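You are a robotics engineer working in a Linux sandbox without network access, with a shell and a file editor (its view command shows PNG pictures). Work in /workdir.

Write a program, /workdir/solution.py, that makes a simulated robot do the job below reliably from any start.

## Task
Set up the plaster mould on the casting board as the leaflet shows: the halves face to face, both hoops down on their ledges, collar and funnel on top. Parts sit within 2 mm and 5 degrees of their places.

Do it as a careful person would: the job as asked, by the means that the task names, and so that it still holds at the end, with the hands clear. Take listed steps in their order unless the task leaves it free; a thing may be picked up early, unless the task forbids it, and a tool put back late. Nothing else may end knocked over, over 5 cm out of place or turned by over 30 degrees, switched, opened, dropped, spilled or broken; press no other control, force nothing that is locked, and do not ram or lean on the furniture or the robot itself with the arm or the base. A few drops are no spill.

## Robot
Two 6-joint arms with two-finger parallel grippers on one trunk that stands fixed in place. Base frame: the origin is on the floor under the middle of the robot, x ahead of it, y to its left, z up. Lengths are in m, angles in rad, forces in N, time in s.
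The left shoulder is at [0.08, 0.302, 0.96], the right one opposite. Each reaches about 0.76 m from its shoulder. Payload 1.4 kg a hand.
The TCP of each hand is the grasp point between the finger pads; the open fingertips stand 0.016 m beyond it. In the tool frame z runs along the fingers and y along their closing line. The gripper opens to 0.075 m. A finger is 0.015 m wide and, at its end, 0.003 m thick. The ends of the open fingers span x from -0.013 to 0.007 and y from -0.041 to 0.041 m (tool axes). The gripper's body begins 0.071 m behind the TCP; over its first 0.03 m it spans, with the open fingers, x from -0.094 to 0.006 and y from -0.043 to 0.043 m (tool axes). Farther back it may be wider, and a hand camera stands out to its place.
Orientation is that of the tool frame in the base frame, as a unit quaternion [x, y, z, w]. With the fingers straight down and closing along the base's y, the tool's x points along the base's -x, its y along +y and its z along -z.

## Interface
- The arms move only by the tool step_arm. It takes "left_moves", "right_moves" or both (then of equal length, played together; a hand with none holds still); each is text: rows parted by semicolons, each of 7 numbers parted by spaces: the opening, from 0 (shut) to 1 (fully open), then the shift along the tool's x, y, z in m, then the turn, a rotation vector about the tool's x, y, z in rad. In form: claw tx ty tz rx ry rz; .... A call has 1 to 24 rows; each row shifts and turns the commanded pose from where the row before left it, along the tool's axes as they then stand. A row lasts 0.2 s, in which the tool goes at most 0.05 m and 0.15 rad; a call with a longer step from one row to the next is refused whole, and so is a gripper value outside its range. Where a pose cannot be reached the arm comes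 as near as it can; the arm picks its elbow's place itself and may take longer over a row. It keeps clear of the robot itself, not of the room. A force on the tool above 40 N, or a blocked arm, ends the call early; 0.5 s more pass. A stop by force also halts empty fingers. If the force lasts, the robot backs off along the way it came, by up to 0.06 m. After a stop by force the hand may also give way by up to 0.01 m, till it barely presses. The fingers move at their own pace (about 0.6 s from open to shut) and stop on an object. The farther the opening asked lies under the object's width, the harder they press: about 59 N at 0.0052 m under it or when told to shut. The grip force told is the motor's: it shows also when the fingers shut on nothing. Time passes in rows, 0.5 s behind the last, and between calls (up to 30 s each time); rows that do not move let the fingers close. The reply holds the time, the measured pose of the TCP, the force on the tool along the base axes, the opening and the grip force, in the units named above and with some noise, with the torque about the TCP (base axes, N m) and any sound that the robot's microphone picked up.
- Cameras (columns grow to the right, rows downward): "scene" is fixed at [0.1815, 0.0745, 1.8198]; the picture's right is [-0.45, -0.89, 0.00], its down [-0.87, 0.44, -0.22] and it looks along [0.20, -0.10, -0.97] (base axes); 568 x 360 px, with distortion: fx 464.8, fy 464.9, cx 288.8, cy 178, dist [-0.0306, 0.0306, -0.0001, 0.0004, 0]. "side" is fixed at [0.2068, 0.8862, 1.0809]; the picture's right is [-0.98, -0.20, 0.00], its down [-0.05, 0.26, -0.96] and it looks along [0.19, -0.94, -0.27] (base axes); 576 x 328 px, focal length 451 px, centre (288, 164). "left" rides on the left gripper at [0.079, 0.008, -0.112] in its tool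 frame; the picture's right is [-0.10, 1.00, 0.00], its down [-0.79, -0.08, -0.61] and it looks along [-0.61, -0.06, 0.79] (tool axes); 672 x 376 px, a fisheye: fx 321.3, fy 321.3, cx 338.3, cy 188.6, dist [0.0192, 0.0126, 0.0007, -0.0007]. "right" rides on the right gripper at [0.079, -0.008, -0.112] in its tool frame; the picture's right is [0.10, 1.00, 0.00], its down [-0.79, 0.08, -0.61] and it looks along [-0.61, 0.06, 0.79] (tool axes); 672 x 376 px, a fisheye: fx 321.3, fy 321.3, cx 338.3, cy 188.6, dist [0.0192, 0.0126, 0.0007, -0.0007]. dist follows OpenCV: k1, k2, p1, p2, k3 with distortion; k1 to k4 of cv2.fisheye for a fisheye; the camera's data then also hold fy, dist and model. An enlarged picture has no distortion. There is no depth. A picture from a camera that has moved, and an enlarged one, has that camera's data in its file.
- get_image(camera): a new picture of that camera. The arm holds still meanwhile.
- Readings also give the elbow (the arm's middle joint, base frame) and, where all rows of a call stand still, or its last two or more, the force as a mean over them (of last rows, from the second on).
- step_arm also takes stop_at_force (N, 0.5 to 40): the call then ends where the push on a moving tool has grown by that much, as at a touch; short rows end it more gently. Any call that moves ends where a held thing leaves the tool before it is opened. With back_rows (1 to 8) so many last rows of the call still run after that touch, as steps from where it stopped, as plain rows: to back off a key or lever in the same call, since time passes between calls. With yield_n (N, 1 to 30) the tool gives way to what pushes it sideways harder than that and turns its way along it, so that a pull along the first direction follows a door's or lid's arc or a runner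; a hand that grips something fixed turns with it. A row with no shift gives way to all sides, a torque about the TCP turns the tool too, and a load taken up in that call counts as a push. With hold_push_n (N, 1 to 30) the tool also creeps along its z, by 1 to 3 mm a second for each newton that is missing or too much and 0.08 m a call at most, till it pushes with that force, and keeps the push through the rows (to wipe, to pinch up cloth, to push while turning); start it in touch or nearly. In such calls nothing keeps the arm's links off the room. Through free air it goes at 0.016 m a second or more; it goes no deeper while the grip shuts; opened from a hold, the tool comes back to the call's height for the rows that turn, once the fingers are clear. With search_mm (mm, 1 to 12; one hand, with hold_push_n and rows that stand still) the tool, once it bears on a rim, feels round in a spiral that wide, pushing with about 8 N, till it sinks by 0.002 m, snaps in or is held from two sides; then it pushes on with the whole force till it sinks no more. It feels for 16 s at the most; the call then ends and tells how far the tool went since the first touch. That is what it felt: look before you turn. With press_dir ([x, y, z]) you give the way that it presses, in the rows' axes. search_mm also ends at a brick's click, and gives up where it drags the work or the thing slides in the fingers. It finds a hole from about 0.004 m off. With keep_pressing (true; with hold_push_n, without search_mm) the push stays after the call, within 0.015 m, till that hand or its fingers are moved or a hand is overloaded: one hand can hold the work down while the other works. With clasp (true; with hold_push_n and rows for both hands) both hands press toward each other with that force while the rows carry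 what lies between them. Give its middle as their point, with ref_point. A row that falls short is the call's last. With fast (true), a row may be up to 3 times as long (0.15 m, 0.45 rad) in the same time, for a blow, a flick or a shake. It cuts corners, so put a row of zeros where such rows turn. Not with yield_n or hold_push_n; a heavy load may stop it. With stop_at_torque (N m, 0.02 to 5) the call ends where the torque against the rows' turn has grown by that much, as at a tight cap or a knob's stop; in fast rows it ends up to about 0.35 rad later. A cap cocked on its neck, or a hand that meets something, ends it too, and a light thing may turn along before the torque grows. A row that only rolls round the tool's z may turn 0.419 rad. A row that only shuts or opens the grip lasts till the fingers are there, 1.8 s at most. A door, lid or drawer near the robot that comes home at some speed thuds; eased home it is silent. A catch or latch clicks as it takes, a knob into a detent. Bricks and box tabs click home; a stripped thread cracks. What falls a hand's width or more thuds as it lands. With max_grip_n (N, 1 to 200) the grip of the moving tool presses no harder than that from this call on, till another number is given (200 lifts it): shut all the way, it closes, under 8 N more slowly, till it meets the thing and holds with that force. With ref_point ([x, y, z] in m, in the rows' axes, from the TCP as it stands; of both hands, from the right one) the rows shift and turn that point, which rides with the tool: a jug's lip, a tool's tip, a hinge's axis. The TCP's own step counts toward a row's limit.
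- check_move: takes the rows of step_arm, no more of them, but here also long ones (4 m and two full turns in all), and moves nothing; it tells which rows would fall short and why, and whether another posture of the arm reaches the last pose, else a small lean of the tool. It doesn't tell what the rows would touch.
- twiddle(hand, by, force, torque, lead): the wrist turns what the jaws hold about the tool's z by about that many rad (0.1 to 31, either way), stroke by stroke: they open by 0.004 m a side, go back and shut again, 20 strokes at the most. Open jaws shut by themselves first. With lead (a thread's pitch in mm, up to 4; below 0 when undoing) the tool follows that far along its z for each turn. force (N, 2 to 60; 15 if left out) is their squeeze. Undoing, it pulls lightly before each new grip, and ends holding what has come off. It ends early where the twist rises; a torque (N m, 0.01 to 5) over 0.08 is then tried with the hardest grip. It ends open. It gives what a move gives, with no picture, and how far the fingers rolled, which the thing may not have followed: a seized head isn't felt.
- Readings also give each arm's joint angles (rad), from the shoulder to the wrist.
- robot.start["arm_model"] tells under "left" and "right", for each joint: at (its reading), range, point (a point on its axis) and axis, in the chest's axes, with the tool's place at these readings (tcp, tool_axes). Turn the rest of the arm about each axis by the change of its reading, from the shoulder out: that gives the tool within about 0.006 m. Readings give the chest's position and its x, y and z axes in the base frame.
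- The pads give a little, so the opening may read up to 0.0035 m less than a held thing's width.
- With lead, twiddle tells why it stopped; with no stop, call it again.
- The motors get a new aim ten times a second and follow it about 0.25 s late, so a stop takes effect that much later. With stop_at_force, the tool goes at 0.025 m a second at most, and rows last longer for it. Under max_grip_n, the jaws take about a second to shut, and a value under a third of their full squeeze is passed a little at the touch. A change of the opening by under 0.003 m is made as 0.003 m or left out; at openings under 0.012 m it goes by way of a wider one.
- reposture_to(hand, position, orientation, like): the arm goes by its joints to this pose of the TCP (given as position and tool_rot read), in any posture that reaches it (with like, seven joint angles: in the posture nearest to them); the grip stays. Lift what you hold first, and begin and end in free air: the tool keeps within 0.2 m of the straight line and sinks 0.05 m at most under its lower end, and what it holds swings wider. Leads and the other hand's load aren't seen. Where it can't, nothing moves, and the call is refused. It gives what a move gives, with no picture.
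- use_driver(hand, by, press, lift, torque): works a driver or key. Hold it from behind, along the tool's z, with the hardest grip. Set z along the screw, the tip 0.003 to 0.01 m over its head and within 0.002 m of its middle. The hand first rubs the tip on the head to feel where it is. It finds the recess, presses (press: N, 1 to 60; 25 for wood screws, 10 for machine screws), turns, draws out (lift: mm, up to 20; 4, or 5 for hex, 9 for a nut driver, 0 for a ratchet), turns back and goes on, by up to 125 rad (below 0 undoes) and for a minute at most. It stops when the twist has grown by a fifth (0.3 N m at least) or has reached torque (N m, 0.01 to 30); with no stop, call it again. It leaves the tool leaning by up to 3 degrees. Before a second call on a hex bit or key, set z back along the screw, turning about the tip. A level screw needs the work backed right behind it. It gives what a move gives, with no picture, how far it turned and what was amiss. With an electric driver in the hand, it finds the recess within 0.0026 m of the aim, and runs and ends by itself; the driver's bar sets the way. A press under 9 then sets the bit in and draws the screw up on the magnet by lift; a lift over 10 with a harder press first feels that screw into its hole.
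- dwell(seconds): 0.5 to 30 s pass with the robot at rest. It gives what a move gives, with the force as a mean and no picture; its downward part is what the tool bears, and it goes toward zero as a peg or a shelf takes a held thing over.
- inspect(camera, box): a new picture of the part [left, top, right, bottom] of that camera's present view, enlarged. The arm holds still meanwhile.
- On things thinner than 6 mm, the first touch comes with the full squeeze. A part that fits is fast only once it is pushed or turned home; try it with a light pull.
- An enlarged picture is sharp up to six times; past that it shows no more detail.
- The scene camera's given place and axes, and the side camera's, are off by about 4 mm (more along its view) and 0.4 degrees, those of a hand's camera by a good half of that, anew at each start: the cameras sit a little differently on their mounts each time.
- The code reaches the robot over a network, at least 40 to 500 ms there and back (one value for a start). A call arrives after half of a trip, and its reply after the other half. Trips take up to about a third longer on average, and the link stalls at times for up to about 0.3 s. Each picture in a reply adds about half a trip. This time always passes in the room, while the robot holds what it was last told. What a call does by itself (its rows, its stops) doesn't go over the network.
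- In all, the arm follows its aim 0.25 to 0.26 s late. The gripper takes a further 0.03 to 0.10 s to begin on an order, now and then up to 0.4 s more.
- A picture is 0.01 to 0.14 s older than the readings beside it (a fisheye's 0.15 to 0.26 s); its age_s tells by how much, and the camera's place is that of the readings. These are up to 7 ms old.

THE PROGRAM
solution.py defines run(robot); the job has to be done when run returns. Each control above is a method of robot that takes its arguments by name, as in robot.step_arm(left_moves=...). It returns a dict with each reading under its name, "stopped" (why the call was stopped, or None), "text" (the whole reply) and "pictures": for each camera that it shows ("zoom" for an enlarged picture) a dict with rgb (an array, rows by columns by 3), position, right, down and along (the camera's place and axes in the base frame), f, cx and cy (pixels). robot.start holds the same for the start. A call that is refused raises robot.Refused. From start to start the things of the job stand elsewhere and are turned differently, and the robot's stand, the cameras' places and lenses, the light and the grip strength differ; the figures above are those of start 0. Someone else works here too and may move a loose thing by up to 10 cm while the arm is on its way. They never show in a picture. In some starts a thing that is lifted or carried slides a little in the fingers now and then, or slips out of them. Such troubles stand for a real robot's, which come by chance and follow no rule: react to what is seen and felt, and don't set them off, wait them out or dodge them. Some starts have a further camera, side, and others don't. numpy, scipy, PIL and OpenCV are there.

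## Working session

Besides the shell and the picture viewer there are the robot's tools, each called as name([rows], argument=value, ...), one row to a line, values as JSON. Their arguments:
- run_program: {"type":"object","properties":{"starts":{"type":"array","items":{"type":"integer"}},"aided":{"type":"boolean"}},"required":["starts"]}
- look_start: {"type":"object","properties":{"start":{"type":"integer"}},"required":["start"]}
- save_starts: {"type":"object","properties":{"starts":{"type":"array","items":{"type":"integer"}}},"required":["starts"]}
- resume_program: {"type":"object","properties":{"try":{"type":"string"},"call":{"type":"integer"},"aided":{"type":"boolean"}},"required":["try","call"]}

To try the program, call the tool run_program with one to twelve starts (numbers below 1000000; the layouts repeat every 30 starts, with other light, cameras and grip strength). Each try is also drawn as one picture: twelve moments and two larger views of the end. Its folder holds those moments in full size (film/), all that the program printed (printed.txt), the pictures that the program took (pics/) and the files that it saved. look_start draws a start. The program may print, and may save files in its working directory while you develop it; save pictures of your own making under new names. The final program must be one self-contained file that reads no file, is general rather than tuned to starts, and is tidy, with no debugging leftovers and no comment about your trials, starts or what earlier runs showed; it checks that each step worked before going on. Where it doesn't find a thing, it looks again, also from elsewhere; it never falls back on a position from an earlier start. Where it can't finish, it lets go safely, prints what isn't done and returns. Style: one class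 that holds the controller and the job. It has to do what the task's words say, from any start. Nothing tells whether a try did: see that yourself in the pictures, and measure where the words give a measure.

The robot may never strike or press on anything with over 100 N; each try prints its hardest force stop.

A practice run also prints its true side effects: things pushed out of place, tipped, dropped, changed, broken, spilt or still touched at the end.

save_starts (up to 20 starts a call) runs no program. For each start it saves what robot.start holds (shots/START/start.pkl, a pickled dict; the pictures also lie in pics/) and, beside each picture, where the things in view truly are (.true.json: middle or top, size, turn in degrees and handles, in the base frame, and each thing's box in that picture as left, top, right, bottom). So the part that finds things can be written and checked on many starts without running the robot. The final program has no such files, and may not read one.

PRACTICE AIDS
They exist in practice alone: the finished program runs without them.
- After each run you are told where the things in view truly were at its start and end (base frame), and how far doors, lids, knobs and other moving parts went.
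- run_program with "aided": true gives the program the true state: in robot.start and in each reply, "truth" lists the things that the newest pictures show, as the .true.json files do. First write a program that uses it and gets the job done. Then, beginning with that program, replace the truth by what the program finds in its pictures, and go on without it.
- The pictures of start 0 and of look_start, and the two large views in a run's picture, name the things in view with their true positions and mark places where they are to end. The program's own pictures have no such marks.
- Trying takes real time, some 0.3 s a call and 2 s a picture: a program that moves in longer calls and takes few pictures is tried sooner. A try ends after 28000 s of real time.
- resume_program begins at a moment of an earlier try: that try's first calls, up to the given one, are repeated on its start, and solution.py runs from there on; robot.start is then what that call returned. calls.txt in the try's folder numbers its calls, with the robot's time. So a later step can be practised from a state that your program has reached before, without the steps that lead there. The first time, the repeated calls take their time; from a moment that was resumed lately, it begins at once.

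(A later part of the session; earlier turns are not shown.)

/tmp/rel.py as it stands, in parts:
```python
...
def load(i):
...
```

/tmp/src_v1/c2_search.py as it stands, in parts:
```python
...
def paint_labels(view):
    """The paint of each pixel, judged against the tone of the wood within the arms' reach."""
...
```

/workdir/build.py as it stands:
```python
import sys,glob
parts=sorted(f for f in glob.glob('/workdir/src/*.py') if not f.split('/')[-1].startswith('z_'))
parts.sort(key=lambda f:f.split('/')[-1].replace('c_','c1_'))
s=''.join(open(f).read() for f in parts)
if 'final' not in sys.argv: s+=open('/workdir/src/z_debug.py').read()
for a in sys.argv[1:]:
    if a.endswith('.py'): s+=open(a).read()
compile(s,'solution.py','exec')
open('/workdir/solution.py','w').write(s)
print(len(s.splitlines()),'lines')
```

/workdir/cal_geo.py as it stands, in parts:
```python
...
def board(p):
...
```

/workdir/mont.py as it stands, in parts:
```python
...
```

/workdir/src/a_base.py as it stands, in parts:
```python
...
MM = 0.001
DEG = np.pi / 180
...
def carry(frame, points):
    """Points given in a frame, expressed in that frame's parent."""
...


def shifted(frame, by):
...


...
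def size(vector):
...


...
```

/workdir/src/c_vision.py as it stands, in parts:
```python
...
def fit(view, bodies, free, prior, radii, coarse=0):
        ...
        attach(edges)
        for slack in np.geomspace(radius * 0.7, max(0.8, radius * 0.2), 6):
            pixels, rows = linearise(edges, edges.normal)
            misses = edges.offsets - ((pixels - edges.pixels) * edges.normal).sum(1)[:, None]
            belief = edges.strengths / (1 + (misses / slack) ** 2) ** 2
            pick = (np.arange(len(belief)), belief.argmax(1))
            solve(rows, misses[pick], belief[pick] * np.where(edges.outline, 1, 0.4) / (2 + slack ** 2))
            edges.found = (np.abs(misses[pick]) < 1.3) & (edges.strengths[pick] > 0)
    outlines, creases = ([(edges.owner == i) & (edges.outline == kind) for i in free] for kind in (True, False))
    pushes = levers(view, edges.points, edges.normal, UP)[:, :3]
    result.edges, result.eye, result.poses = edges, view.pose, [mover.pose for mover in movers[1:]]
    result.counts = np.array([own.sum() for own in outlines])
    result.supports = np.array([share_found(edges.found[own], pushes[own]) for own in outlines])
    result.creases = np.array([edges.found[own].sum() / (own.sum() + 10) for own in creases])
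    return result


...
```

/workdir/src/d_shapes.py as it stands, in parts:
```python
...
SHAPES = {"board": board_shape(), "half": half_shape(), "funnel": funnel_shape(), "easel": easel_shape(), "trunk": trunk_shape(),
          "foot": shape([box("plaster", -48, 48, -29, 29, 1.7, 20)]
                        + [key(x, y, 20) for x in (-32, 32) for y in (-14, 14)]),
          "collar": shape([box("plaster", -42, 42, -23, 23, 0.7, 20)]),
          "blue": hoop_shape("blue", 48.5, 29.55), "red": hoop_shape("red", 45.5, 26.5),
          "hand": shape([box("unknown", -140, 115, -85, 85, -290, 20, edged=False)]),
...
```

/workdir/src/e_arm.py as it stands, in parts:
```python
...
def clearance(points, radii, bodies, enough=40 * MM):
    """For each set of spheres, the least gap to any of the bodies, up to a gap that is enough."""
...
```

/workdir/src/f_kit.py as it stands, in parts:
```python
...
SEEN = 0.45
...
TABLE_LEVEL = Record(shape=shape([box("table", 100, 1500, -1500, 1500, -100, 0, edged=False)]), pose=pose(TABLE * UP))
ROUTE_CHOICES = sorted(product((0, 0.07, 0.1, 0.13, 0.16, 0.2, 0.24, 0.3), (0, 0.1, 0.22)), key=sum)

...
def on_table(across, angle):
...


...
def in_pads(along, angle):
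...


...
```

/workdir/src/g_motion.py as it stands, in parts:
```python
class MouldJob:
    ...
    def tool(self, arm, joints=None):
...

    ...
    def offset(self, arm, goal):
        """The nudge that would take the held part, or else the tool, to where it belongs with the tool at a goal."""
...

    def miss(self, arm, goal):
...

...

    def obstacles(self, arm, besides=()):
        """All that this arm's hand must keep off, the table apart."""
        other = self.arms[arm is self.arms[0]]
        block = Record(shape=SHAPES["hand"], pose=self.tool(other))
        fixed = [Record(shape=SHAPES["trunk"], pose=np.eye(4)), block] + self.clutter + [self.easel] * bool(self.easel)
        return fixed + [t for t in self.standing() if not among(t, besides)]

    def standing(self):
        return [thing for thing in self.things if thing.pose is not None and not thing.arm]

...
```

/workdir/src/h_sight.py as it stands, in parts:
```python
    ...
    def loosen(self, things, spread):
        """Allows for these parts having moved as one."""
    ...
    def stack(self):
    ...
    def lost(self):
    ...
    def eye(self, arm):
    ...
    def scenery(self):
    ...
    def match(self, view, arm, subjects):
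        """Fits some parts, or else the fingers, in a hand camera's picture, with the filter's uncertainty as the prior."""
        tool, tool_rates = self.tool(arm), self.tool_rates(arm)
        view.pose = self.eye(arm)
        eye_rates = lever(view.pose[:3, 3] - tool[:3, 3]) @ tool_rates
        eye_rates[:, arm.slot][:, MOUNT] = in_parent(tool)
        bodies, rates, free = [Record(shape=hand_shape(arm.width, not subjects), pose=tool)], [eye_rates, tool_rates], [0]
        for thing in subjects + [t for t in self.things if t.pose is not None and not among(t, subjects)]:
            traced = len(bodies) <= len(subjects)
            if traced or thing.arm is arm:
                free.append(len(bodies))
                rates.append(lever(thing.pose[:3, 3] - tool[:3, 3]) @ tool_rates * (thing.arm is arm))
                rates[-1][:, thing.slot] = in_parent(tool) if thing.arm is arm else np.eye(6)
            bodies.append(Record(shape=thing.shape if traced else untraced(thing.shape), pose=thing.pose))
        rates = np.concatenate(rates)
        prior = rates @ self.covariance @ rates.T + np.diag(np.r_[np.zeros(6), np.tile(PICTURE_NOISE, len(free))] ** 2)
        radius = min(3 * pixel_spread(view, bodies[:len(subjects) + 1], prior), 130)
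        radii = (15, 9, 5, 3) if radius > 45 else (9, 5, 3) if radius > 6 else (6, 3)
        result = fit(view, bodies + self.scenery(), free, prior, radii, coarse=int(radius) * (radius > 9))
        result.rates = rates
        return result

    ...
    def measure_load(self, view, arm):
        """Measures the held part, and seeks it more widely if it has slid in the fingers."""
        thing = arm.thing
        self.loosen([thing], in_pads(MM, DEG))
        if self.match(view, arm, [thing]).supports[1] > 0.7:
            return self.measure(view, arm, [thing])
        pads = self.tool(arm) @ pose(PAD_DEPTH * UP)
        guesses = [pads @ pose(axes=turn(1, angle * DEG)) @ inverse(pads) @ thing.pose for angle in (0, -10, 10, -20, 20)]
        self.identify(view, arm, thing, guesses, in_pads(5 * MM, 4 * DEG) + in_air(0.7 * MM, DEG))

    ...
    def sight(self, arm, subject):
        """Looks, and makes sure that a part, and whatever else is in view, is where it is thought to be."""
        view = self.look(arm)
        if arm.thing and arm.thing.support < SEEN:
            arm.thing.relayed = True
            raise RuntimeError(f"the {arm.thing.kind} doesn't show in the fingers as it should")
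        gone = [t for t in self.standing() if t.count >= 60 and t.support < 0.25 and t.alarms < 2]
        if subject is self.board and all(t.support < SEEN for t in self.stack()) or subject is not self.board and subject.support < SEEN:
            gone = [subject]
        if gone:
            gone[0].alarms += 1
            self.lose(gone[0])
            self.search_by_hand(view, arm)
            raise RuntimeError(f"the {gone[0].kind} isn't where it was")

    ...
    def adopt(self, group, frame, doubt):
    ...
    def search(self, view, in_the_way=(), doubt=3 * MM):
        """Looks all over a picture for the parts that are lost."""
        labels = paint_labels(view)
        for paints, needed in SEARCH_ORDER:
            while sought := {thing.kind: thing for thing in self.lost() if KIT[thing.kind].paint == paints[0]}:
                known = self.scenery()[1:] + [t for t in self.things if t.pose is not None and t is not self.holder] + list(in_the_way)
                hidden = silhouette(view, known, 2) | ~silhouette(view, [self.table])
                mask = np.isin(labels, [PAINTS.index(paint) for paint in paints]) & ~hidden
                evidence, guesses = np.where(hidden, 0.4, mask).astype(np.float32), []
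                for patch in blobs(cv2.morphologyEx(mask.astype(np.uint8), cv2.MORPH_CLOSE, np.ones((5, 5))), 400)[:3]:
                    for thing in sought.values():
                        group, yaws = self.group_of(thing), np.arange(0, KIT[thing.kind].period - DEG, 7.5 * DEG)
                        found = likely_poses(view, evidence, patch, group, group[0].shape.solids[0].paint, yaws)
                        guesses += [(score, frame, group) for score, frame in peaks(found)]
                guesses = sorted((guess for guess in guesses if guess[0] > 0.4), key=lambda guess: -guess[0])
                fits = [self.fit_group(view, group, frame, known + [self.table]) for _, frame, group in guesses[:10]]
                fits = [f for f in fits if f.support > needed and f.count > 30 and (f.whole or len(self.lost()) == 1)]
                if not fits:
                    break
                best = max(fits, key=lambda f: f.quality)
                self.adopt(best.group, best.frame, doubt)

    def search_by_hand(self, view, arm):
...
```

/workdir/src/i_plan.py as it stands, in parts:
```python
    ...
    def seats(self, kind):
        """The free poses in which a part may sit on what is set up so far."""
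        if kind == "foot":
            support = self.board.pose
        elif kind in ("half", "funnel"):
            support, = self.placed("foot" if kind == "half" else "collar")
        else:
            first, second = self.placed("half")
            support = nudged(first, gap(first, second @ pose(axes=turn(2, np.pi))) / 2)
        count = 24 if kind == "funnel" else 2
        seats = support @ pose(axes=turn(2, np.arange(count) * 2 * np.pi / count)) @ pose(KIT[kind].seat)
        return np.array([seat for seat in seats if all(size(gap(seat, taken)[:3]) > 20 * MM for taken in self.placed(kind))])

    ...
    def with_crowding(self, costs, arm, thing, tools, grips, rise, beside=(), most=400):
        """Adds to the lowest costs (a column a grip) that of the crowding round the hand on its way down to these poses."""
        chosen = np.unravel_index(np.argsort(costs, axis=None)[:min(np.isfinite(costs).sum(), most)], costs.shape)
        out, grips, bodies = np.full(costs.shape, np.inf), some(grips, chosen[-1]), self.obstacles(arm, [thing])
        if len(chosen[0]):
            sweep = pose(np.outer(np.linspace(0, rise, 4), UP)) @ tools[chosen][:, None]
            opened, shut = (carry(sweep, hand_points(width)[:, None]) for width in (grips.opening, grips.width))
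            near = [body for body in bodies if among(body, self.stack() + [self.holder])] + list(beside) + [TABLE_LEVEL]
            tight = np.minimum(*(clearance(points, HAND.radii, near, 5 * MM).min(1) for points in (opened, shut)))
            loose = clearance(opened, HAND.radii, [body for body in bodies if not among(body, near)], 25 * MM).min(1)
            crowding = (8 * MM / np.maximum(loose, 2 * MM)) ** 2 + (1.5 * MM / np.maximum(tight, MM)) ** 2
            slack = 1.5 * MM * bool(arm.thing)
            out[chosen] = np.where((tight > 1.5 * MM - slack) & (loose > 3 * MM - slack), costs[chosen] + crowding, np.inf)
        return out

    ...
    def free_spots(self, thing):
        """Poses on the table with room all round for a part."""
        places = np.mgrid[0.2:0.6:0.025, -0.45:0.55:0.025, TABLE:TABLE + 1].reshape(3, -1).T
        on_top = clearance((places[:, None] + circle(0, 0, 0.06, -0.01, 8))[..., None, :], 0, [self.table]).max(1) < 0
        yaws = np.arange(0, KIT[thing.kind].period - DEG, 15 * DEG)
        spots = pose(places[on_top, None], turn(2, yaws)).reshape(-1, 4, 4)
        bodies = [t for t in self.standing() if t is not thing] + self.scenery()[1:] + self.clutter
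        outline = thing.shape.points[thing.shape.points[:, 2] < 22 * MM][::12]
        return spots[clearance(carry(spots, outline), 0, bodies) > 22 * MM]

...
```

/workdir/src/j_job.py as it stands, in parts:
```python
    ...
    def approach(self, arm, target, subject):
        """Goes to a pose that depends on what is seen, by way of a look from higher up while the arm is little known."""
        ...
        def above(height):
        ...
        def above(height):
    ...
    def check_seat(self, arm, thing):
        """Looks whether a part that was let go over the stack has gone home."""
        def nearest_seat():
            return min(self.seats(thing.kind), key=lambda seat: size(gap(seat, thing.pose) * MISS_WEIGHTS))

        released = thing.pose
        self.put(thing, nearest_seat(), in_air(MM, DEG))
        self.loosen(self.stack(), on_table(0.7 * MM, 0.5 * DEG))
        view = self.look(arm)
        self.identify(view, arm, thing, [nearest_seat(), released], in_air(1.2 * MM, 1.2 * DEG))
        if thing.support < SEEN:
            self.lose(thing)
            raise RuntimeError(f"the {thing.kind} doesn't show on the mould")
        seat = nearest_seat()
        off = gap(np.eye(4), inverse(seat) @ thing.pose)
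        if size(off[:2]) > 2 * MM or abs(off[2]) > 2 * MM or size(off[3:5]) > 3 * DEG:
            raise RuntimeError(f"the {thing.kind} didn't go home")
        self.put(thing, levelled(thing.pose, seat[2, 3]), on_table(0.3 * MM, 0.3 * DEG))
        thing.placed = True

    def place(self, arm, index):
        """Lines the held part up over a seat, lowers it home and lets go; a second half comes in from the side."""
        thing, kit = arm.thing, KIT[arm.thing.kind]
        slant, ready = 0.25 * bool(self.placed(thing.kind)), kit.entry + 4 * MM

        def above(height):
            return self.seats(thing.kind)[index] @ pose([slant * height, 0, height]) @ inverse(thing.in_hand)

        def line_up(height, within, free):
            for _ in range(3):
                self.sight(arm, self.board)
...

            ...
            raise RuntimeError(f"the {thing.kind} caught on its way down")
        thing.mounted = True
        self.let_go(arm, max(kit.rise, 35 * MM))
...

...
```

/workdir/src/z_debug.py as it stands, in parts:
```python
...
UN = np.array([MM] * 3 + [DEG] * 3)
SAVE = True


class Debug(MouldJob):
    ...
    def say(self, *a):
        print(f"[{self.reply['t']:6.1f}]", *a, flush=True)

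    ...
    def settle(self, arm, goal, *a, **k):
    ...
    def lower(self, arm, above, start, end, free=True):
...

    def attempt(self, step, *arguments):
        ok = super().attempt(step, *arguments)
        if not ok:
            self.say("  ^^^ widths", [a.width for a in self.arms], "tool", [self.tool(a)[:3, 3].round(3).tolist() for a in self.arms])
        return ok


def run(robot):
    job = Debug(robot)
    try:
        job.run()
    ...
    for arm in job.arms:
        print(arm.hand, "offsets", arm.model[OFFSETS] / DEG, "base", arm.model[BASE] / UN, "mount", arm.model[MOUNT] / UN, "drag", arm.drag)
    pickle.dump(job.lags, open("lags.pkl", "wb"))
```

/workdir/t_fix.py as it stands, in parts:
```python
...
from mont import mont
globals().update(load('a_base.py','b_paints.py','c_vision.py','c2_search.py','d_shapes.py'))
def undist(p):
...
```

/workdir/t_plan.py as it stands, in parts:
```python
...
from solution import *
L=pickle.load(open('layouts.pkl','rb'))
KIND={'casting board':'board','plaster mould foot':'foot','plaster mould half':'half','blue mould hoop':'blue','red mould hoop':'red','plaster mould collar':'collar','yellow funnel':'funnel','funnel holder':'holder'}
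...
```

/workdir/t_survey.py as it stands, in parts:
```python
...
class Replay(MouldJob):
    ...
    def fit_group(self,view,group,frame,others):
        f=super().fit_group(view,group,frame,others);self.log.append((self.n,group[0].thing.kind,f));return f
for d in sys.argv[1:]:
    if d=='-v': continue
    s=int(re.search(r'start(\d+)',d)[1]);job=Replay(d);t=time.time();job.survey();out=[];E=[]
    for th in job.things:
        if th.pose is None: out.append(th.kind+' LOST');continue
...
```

View /tmp/a.png

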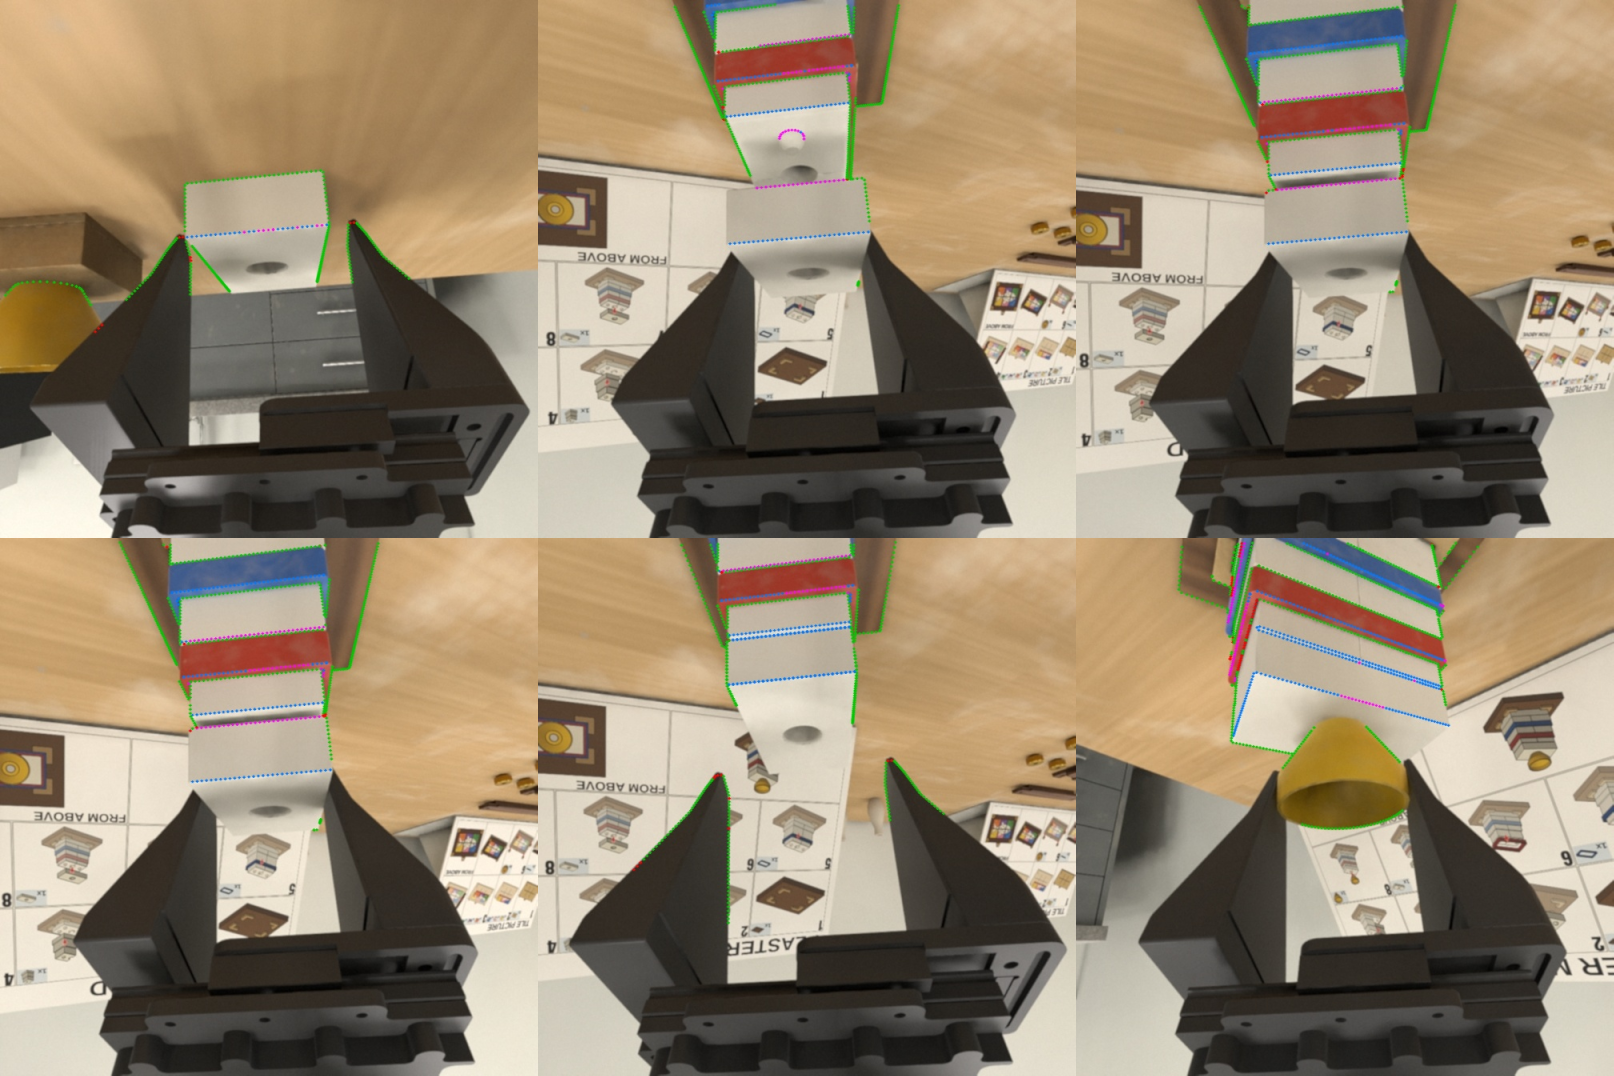

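```bash
cd /workdir && export OMP_NUM_THREADS=1 && python3 - <<'EOF'
def sub(p,*pairs):
    s=open(p).read()
    for a,b in pairs:
        assert a in s,(p,a)
        s=s.replace(a,b)
    open(p,'w').write(s)
open('/workdir/ed.py','w').write('''def sub(p,*pairs):
    p='/workdir/src/'+p if '/' not in p else p
    s=open(p).read()
    for a,b in pairs:
        assert a in s,(p,a)
        s=s.replace(a,b)
    open(p,'w').write(s)
def between(p,a,b,new):
    p='/workdir/src/'+p if '/' not in p else p
    s=open(p).read();i=s.index(a);j=s.index(b,i) if b else len(s)
    open(p,'w').write(s[:i]+new+s[j:])
''')
from ed import *
sub('c_vision.py',("    outlines, creases = ([(edges.owner == i) & (edges.outline == kind) for i in free] for kind in (True, False))\n",
"    counted, creases = ([(edges.owner == i) & kind for i in free] for kind in (edges.outline | edges.found, ~edges.outline))\n"),
("for own in outlines])","for own in counted])"))
sub('h_sight.py',("self.loosen([thing], in_pads(MM, DEG))","self.loosen([thing], in_pads(0.5 * MM, 0.4 * DEG))"),
("(9, 5, 3) if radius > 6 else (6, 3)","(9, 5, 3)"),
("if arm.thing and arm.thing.support < SEEN:","if arm.thing and arm.thing.support < SEEN and arm.thing.count >= 15:"))
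between('g_motion.py',"    def obstacles(self","    def standing",'''    def surroundings(self, besides=None):
        """All that stands on the table."""
        return self.clutter + [self.easel] * bool(self.easel) + [thing for thing in self.standing() if thing is not besides]

    def obstacles(self, arm):
        """All that this arm's hand must keep off, the table apart."""
        return self.surroundings() + [TRUNK, Record(shape=SHAPES["hand"], pose=self.tool(self.arms[arm is self.arms[0]]))]

''')
sub('f_kit.py',("ROUTE_CHOICES =",'TRUNK = Record(shape=SHAPES["trunk"], pose=np.eye(4))\nROUTE_CHOICES ='))
sub('i_plan.py',("self.obstacles(arm, [thing])","self.surroundings(thing) + [TRUNK]"),
("        bodies = [t for t in self.standing() if t is not thing] + self.scenery()[1:] + self.clutter\n",""),
("clearance(carry(spots, outline), 0, bodies)","clearance(carry(spots, outline), 0, self.surroundings(thing))"),
('''        """The free poses in which a part may sit on what is set up so far."""''','''        """The free poses in which a part may sit on what is set up so far, drawn halfway to the board's middle."""'''),
("        count = 24 if","        support = shifted(support, (self.board.pose - support)[:3, 3] * [0.5, 0.5, 0])\n        count = 24 if"))
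between('j_job.py',"        def line_up","        thing.mounted = True",'''        def line_up(height, within, looks):
            for _ in range(looks):
                self.sight(arm, self.board)
                if self.miss(arm, above(height)) < within:
                    break
                self.settle(arm, above(height), 0.7 * within)

        self.approach(arm, lambda: above(kit.rise), self.board)
        self.settle(arm, above(kit.rise), 2 * MM, 2)
        self.lower(arm, above, kit.rise, ready)
        line_up(ready, MM, 3)
        down = self.lower(arm, above, ready, 1.5 * MM, False)
        self.loosen(self.stack(), on_table(0.7 * MM, 0.5 * DEG))
        if down:
            line_up(1.5 * MM, 0.8 * MM, 2)
        off = self.offset(arm, above(0))
        if size(off[:2]) > 2.5 * MM or off[2] < -4.5 * MM or size(off[3:5]) > 4 * DEG:
            raise RuntimeError(f"the {thing.kind} caught on its way down")
''')
sub('j_job.py',("if size(off[:2]) > 2 * MM or abs(off[2]) > 2 * MM or size(off[3:5]) > 3 * DEG:\n","if size(off[:2]) > min(1.4 + 0.3 * thing.alarms, 2) * MM or abs(off[2]) > 1.8 * MM or size(off[3:5]) > 3 * DEG:\n            thing.alarms += 1\n"))
sub('z_debug.py',('''print(f"[{self.reply['t']:6.1f}]", *a, flush=True)''','''print(f"[{self.reply['t']:6.1f}]", *a, flush=True, file=LOG)'''),
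("SAVE = True\n","SAVE = True\nLOG = open('log.txt', 'w')\n"),
('''    def attempt(self, step, *arguments):
        ok = super().attempt(step, *arguments)
        if not ok:
            self.say("  ^^^ widths",''','''    def attempt(self, step, *arguments):
        def spy(*a):
            try:
                step(*a)
            except RuntimeError as e:
                self.say("TROUBLE", e)
                raise
        ok = super().attempt(spy, *arguments)
        if not ok:
            self.say("  ^^^ widths",'''),
('''        print(arm.hand, "offsets"''','''        job.say(arm.hand, "offsets"'''))
EOF
sed -i 's/self.log.append((self.n,group\[0\].thing.kind,f))/self.log.append((self.n,group[0].thing.kind,f))/; s/job.survey()/job.search_scene()/; s/    for th in job.things:/    for th in job.things[:1]+job.things[2:]:/' t_survey.py
python3 build.py final && (python3 t_survey.py runs/014_start3[0-5] > /tmp/p1.txt & python3 t_survey.py runs/014_start3[6-9] runs/014_start4? > /tmp/p2.txt; wait; cat /tmp/p1.txt /tmp/p2.txt | cut -c1-250); python3 build.py
```

```text
1621 lines
30 7.1s pics 8 shift [ 8. -3.] clutter [] [] {'funnel': 0.62}
31 7.7s pics 8 shift [ 1. -2.] clutter [] [] {'funnel': 0.81}
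32 8.2s pics 7 shift [-4.  2.] clutter [] [] {'funnel': 0.79}
33 8.7s pics 8 shift [-7. -4.] clutter [[0.61, 0.47]] [] {'board': 0.83}
34 9.1s pics 7 shift [-0.  0.] clutter [] [] {'board': 0.67, 'funnel': 0.75}
35 7.0s pics 8 shift [ 2. -3.] clutter [] [] {'funnel': 0.61}
36 6.9s pics 8 shift [-9.  2.] clutter [[0.31, 0.48]] ['half [-0.3 -0.7] 179'] {'funnel': 0.82}
37 10.7s pics 8 shift [3. 4.] clutter [] ['half [ 0.7 -0.1] -180'] {'funnel': 0.79}
38 8.5s pics 9 shift [2. 3.] clutter [] [] {'funnel': 0.54}
39 7.2s pics 7 shift [ 2. -0.] clutter [] [] {'funnel': 0.77}
40 9.3s pics 9 shift [ 3. -5.] clutter [] [] {'board': 0.84, 'funnel': 0.64}
41 5.5s pics 7 shift [1. 6.] clutter [[0.43, -0.2]] ['half [-220.5   69.4] -6'] {'board': 0.76, 'funnel': 0.61}
1768 lines
```

```bash
cd /workdir && export OMP_NUM_THREADS=1 && python3 build.py final; python3 t_survey.py -v runs/014_start36 runs/014_start37 runs/014_start41 | grep -E "half|foot|collar|pics" | awk '$NF>0.6 || /pics/' | cut -c1-100; cat t_show.py
```

```text
1621 lines
36 7.3s pics 8 shift [-9.  2.] clutter [[0.31, 0.48]] ['half [-0.3 -0.7] 179'] {'funnel': 0.82}
     2 half [ 0.578 -0.075] 98 0.96 152 1.12
     2 half [ 0.578 -0.075] -82 0.77 112 0.87
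     2 half [0.34  0.046] -101 0.92 134 1.16
     2 half [ 0.574 -0.08 ] -172 0.71 117 0.86
     2 half [0.346 0.05 ] -12 0.72 151 0.87
     2 half [0.341 0.049] 79 0.67 155 0.82
     2 foot [ 0.58  -0.094] 97 0.58 105 0.77
     2 half [0.34  0.046] -101 0.92 134 1.16
     2 half [0.346 0.05 ] -12 0.72 151 0.87
     2 half [0.341 0.049] 79 0.67 155 0.82
     2 half [0.632 0.09 ] -93 0.84 28 0.84
     2 half [0.627 0.095] 177 0.84 28 0.84
     2 half [0.628 0.095] -4 0.78 20 0.78
     2 half [0.632 0.096] 87 0.67 18 0.67
     3 half [0.34  0.046] -101 0.97 378 1.33
     3 half [0.34  0.049] 79 0.7 390 0.92
     3 half [0.346 0.05 ] -12 0.74 376 0.94
     6 foot [0.633 0.111] 87 0.99 206 1.0
     7 collar [ 0.479 -0.154] 104 0.98 283 1.33
37 11.9s pics 8 shift [3. 4.] clutter [] ['half [ 0.7 -0.1] -180'] {'funnel': 0.79}
     5 half [ 0.4   -0.188] 130 0.99 471 1.32
     5 half [ 0.4   -0.188] -50 0.68 295 0.87
     5 half [ 0.404 -0.191] 40 0.75 324 0.93
     5 half [ 0.399 -0.195] -140 0.85 315 1.18
     5 collar [ 0.389 -0.196] 40 0.6 164 0.69
     5 collar [ 0.543 -0.158] 123 0.98 120 1.25
     5 half [ 0.538 -0.147] -147 0.82 74 0.82
     5 collar [ 0.543 -0.158] 123 0.98 120 1.25
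     5 half [ 0.538 -0.147] -147 0.82 74 0.82
     5 half [ 0.539 -0.14 ] -57 0.6 89 0.65
     5 half [ 0.539 -0.14 ] 123 0.65 103 0.66
     6 half [ 0.537 -0.146] -147 0.72 195 0.72
     6 collar [ 0.543 -0.158] 123 0.99 259 1.26
     6 half [ 0.539 -0.14 ] 123 0.59 267 0.67
     6 foot [ 0.552 -0.159] 123 0.49 259 0.62
     6 collar [ 0.664 -0.111] 113 0.57 136 0.77
     6 half [ 0.662 -0.098] 29 0.57 122 0.77
     6 half [ 0.663 -0.094] 113 0.99 274 1.36
     6 half [ 0.662 -0.098] 29 0.57 122 0.77
     6 half [ 0.663 -0.094] 113 0.99 274 1.36
     6 half [ 0.665 -0.1  ] -67 0.72 236 1.04
     7 foot [0.525 0.319] 4 0.99 247 1.25
     7 half [0.54 0.32] 4 0.69 134 0.69
     7 half [0.502 0.318] -176 0.79 179 0.88
     7 half [0.506 0.323] 94 0.65 159 0.74
     7 half [0.507 0.313] -86 0.66 157 0.75
     7 foot [0.508 0.299] 94 0.48 246 0.66
     8 half [ 0.663 -0.094] 113 0.99 516 1.35
     8 half [ 0.663 -0.094] -67 0.75 327 1.0
     8 half [ 0.669 -0.096] 23 0.73 354 1.04
41 5.6s pics 7 shift [1. 6.] clutter [[0.43, -0.2]] ['half [-220.5   69.4] -6'] {'board': 0.76, 'fun
     2 half [ 0.543 -0.041] -1 0.97 102 1.09
     2 foot [0.299 0.033] 173 0.96 75 0.96
     2 half [ 0.543 -0.041] 179 0.66 111 0.72
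     2 half [0.322 0.03 ] -7 0.78 62 0.78
     2 foot [0.299 0.033] 173 0.96 75 0.96
     2 half [0.322 0.03 ] -7 0.78 62 0.78
     2 foot [0.299 0.033] 173 0.96 75 0.96
     5 foot [0.299 0.033] 173 0.98 194 0.98
     5 collar [0.293 0.04 ] 173 0.72 117 0.72
     7 collar [ 0.322 -0.272] 65 0.97 90 1.27
     7 collar [ 0.313 -0.247] 155 0.97 91 1.27
import sys
names=sys.argv[1].split(',');runs=sys.argv[2:];sys.argv=sys.argv[:1]
from t_survey import *
import solution
ims=[]
old=solution.fit
def spy(*a,**k):
    r=old(*a,**k);spy.last=r;return r
solution.fit=spy
class Show(Replay):
    def fit_group(self,view,group,frame,others):
        f=super().fit_group(view,group,frame,others);f.r=spy.last;f.view=view;return f
for item in runs:
    d,kind=item.split(':');job=Show('runs/'+d);job.survey()
    c=[f for n,k,f in job.log if k==kind]
    f=max(c,key=lambda f:f.quality);e=f.r.edges;print(d,kind,f.support,f.count,f.whole)
    im=cv2.resize(f.view.rgb[:,:,::-1].astype(np.uint8),None,fx=2,fy=2,interpolation=cv2.INTER_CUBIC)
    for u,ok,o in zip(e.pixels,e.found,e.outline):
        cv2.circle(im,tuple(np.round((u*2+.5)*8).astype(int)),10,((0,200,0) if o else (255,120,0)) if ok else ((0,0,255) if o else (255,0,255)),-1,cv2.LINE_AA,3)
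    m=e.pixels.mean(0)*2;w=max(np.ptp(e.pixels,axis=0).max()*2+60,300)
    ims.append(cv2.resize(cv2.getRectSubPix(im,(int(w),int(w)),tuple(m)),(400,400),interpolation=cv2.INTER_AREA))
while len(ims)%3: ims.append(ims[0]*0)
cv2.imwrite('/tmp/a.png',np.vstack([np.hstack(ims[i:i+3]) for i in range(0,len(ims),3)]))
```

```bash
cd /workdir && export OMP_NUM_THREADS=1 && python3 - <<'EOF'
from ed import *
sub('h_sight.py',("        labels = paint_labels(view)\n        for paints","        labels, in_the_way = paint_labels(view), list(in_the_way)\n        for paints"),
(" + list(in_the_way)\n"," + in_the_way\n"),
('''                fits = [f for f in fits if f.support > needed and f.count > 30 and (f.whole or len(self.lost()) == 1)]
                if not fits:
                    break
                best = max(fits, key=lambda f: f.quality)
                self.adopt(best.group, best.frame, doubt)
''','''                best = max((f for f in fits if f.support > needed and f.count > 30), key=lambda f: f.quality, default=None)
                if not best or len(in_the_way) > 6:
                    break
                if best.whole or len(self.lost()) == 1:
                    self.adopt(best.group, best.frame, doubt)
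                else:
                    in_the_way += [Record(shape=body.shape, pose=best.frame @ body.pose) for body in best.group]
'''))
import pickle
L=pickle.load(open('layouts.pkl','rb'))
for s in (6,7): print([(t['centre'],t['yaw']) for t in L[s] if 'half' in t['name']])
EOF
python3 build.py final; python3 t_survey.py runs/014_start41 runs/014_start37| cut -c1-200; python3 mont.py /tmp/a.png 3 0.7 runs/014_start36/pics/00[3-4]*_zoom.png $(ls runs/014_start37/pics/*_zoom.png | sed -n '5p;8p')  $(ls runs/014_start36/pics/*_zoom.png | sed -n '2p;3p')
```

```text
[([0.35, 0.044, 0.793], -101.0), ([0.588, -0.076, 0.793], 99.0)]
[([0.66, -0.099, 0.793], 113.0), ([0.396, -0.192, 0.793], 130.0)]
1623 lines
41 6.9s pics 7 shift [1. 6.] clutter [] [] {'board': 0.76, 'funnel': 0.61}
37 15.3s pics 9 shift [3. 4.] clutter [] [] {'funnel': 0.79}
```

View /tmp/a.png

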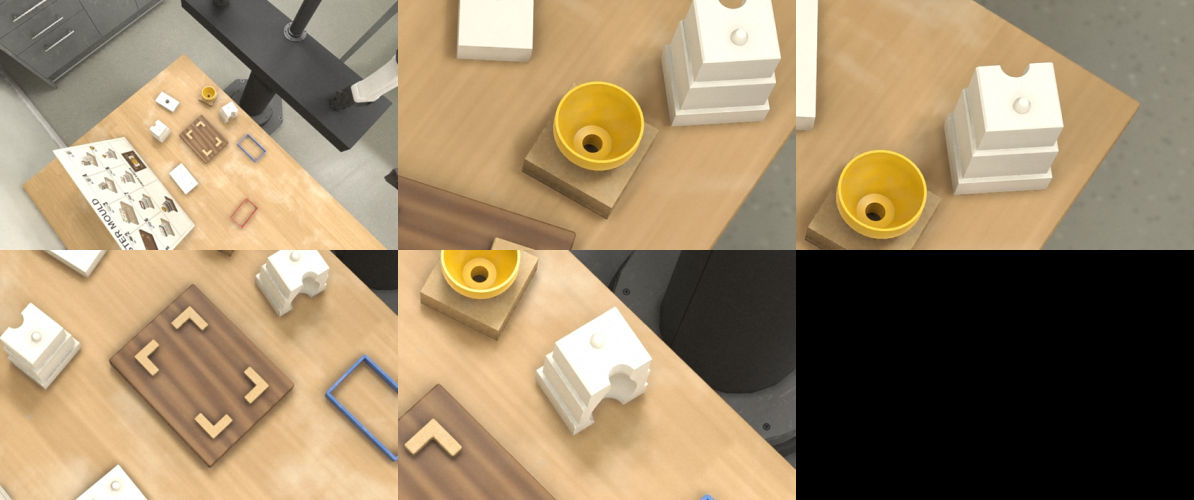

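```bash
cd /workdir && export OMP_NUM_THREADS=1 && python3 t_survey.py runs/014_start36 | cut -c1-200; python3 build.py
```

```text
36 10.3s pics 9 shift [-9.  2.] clutter [[0.31, 0.48]] [] {'funnel': 0.82}
1770 lines
```

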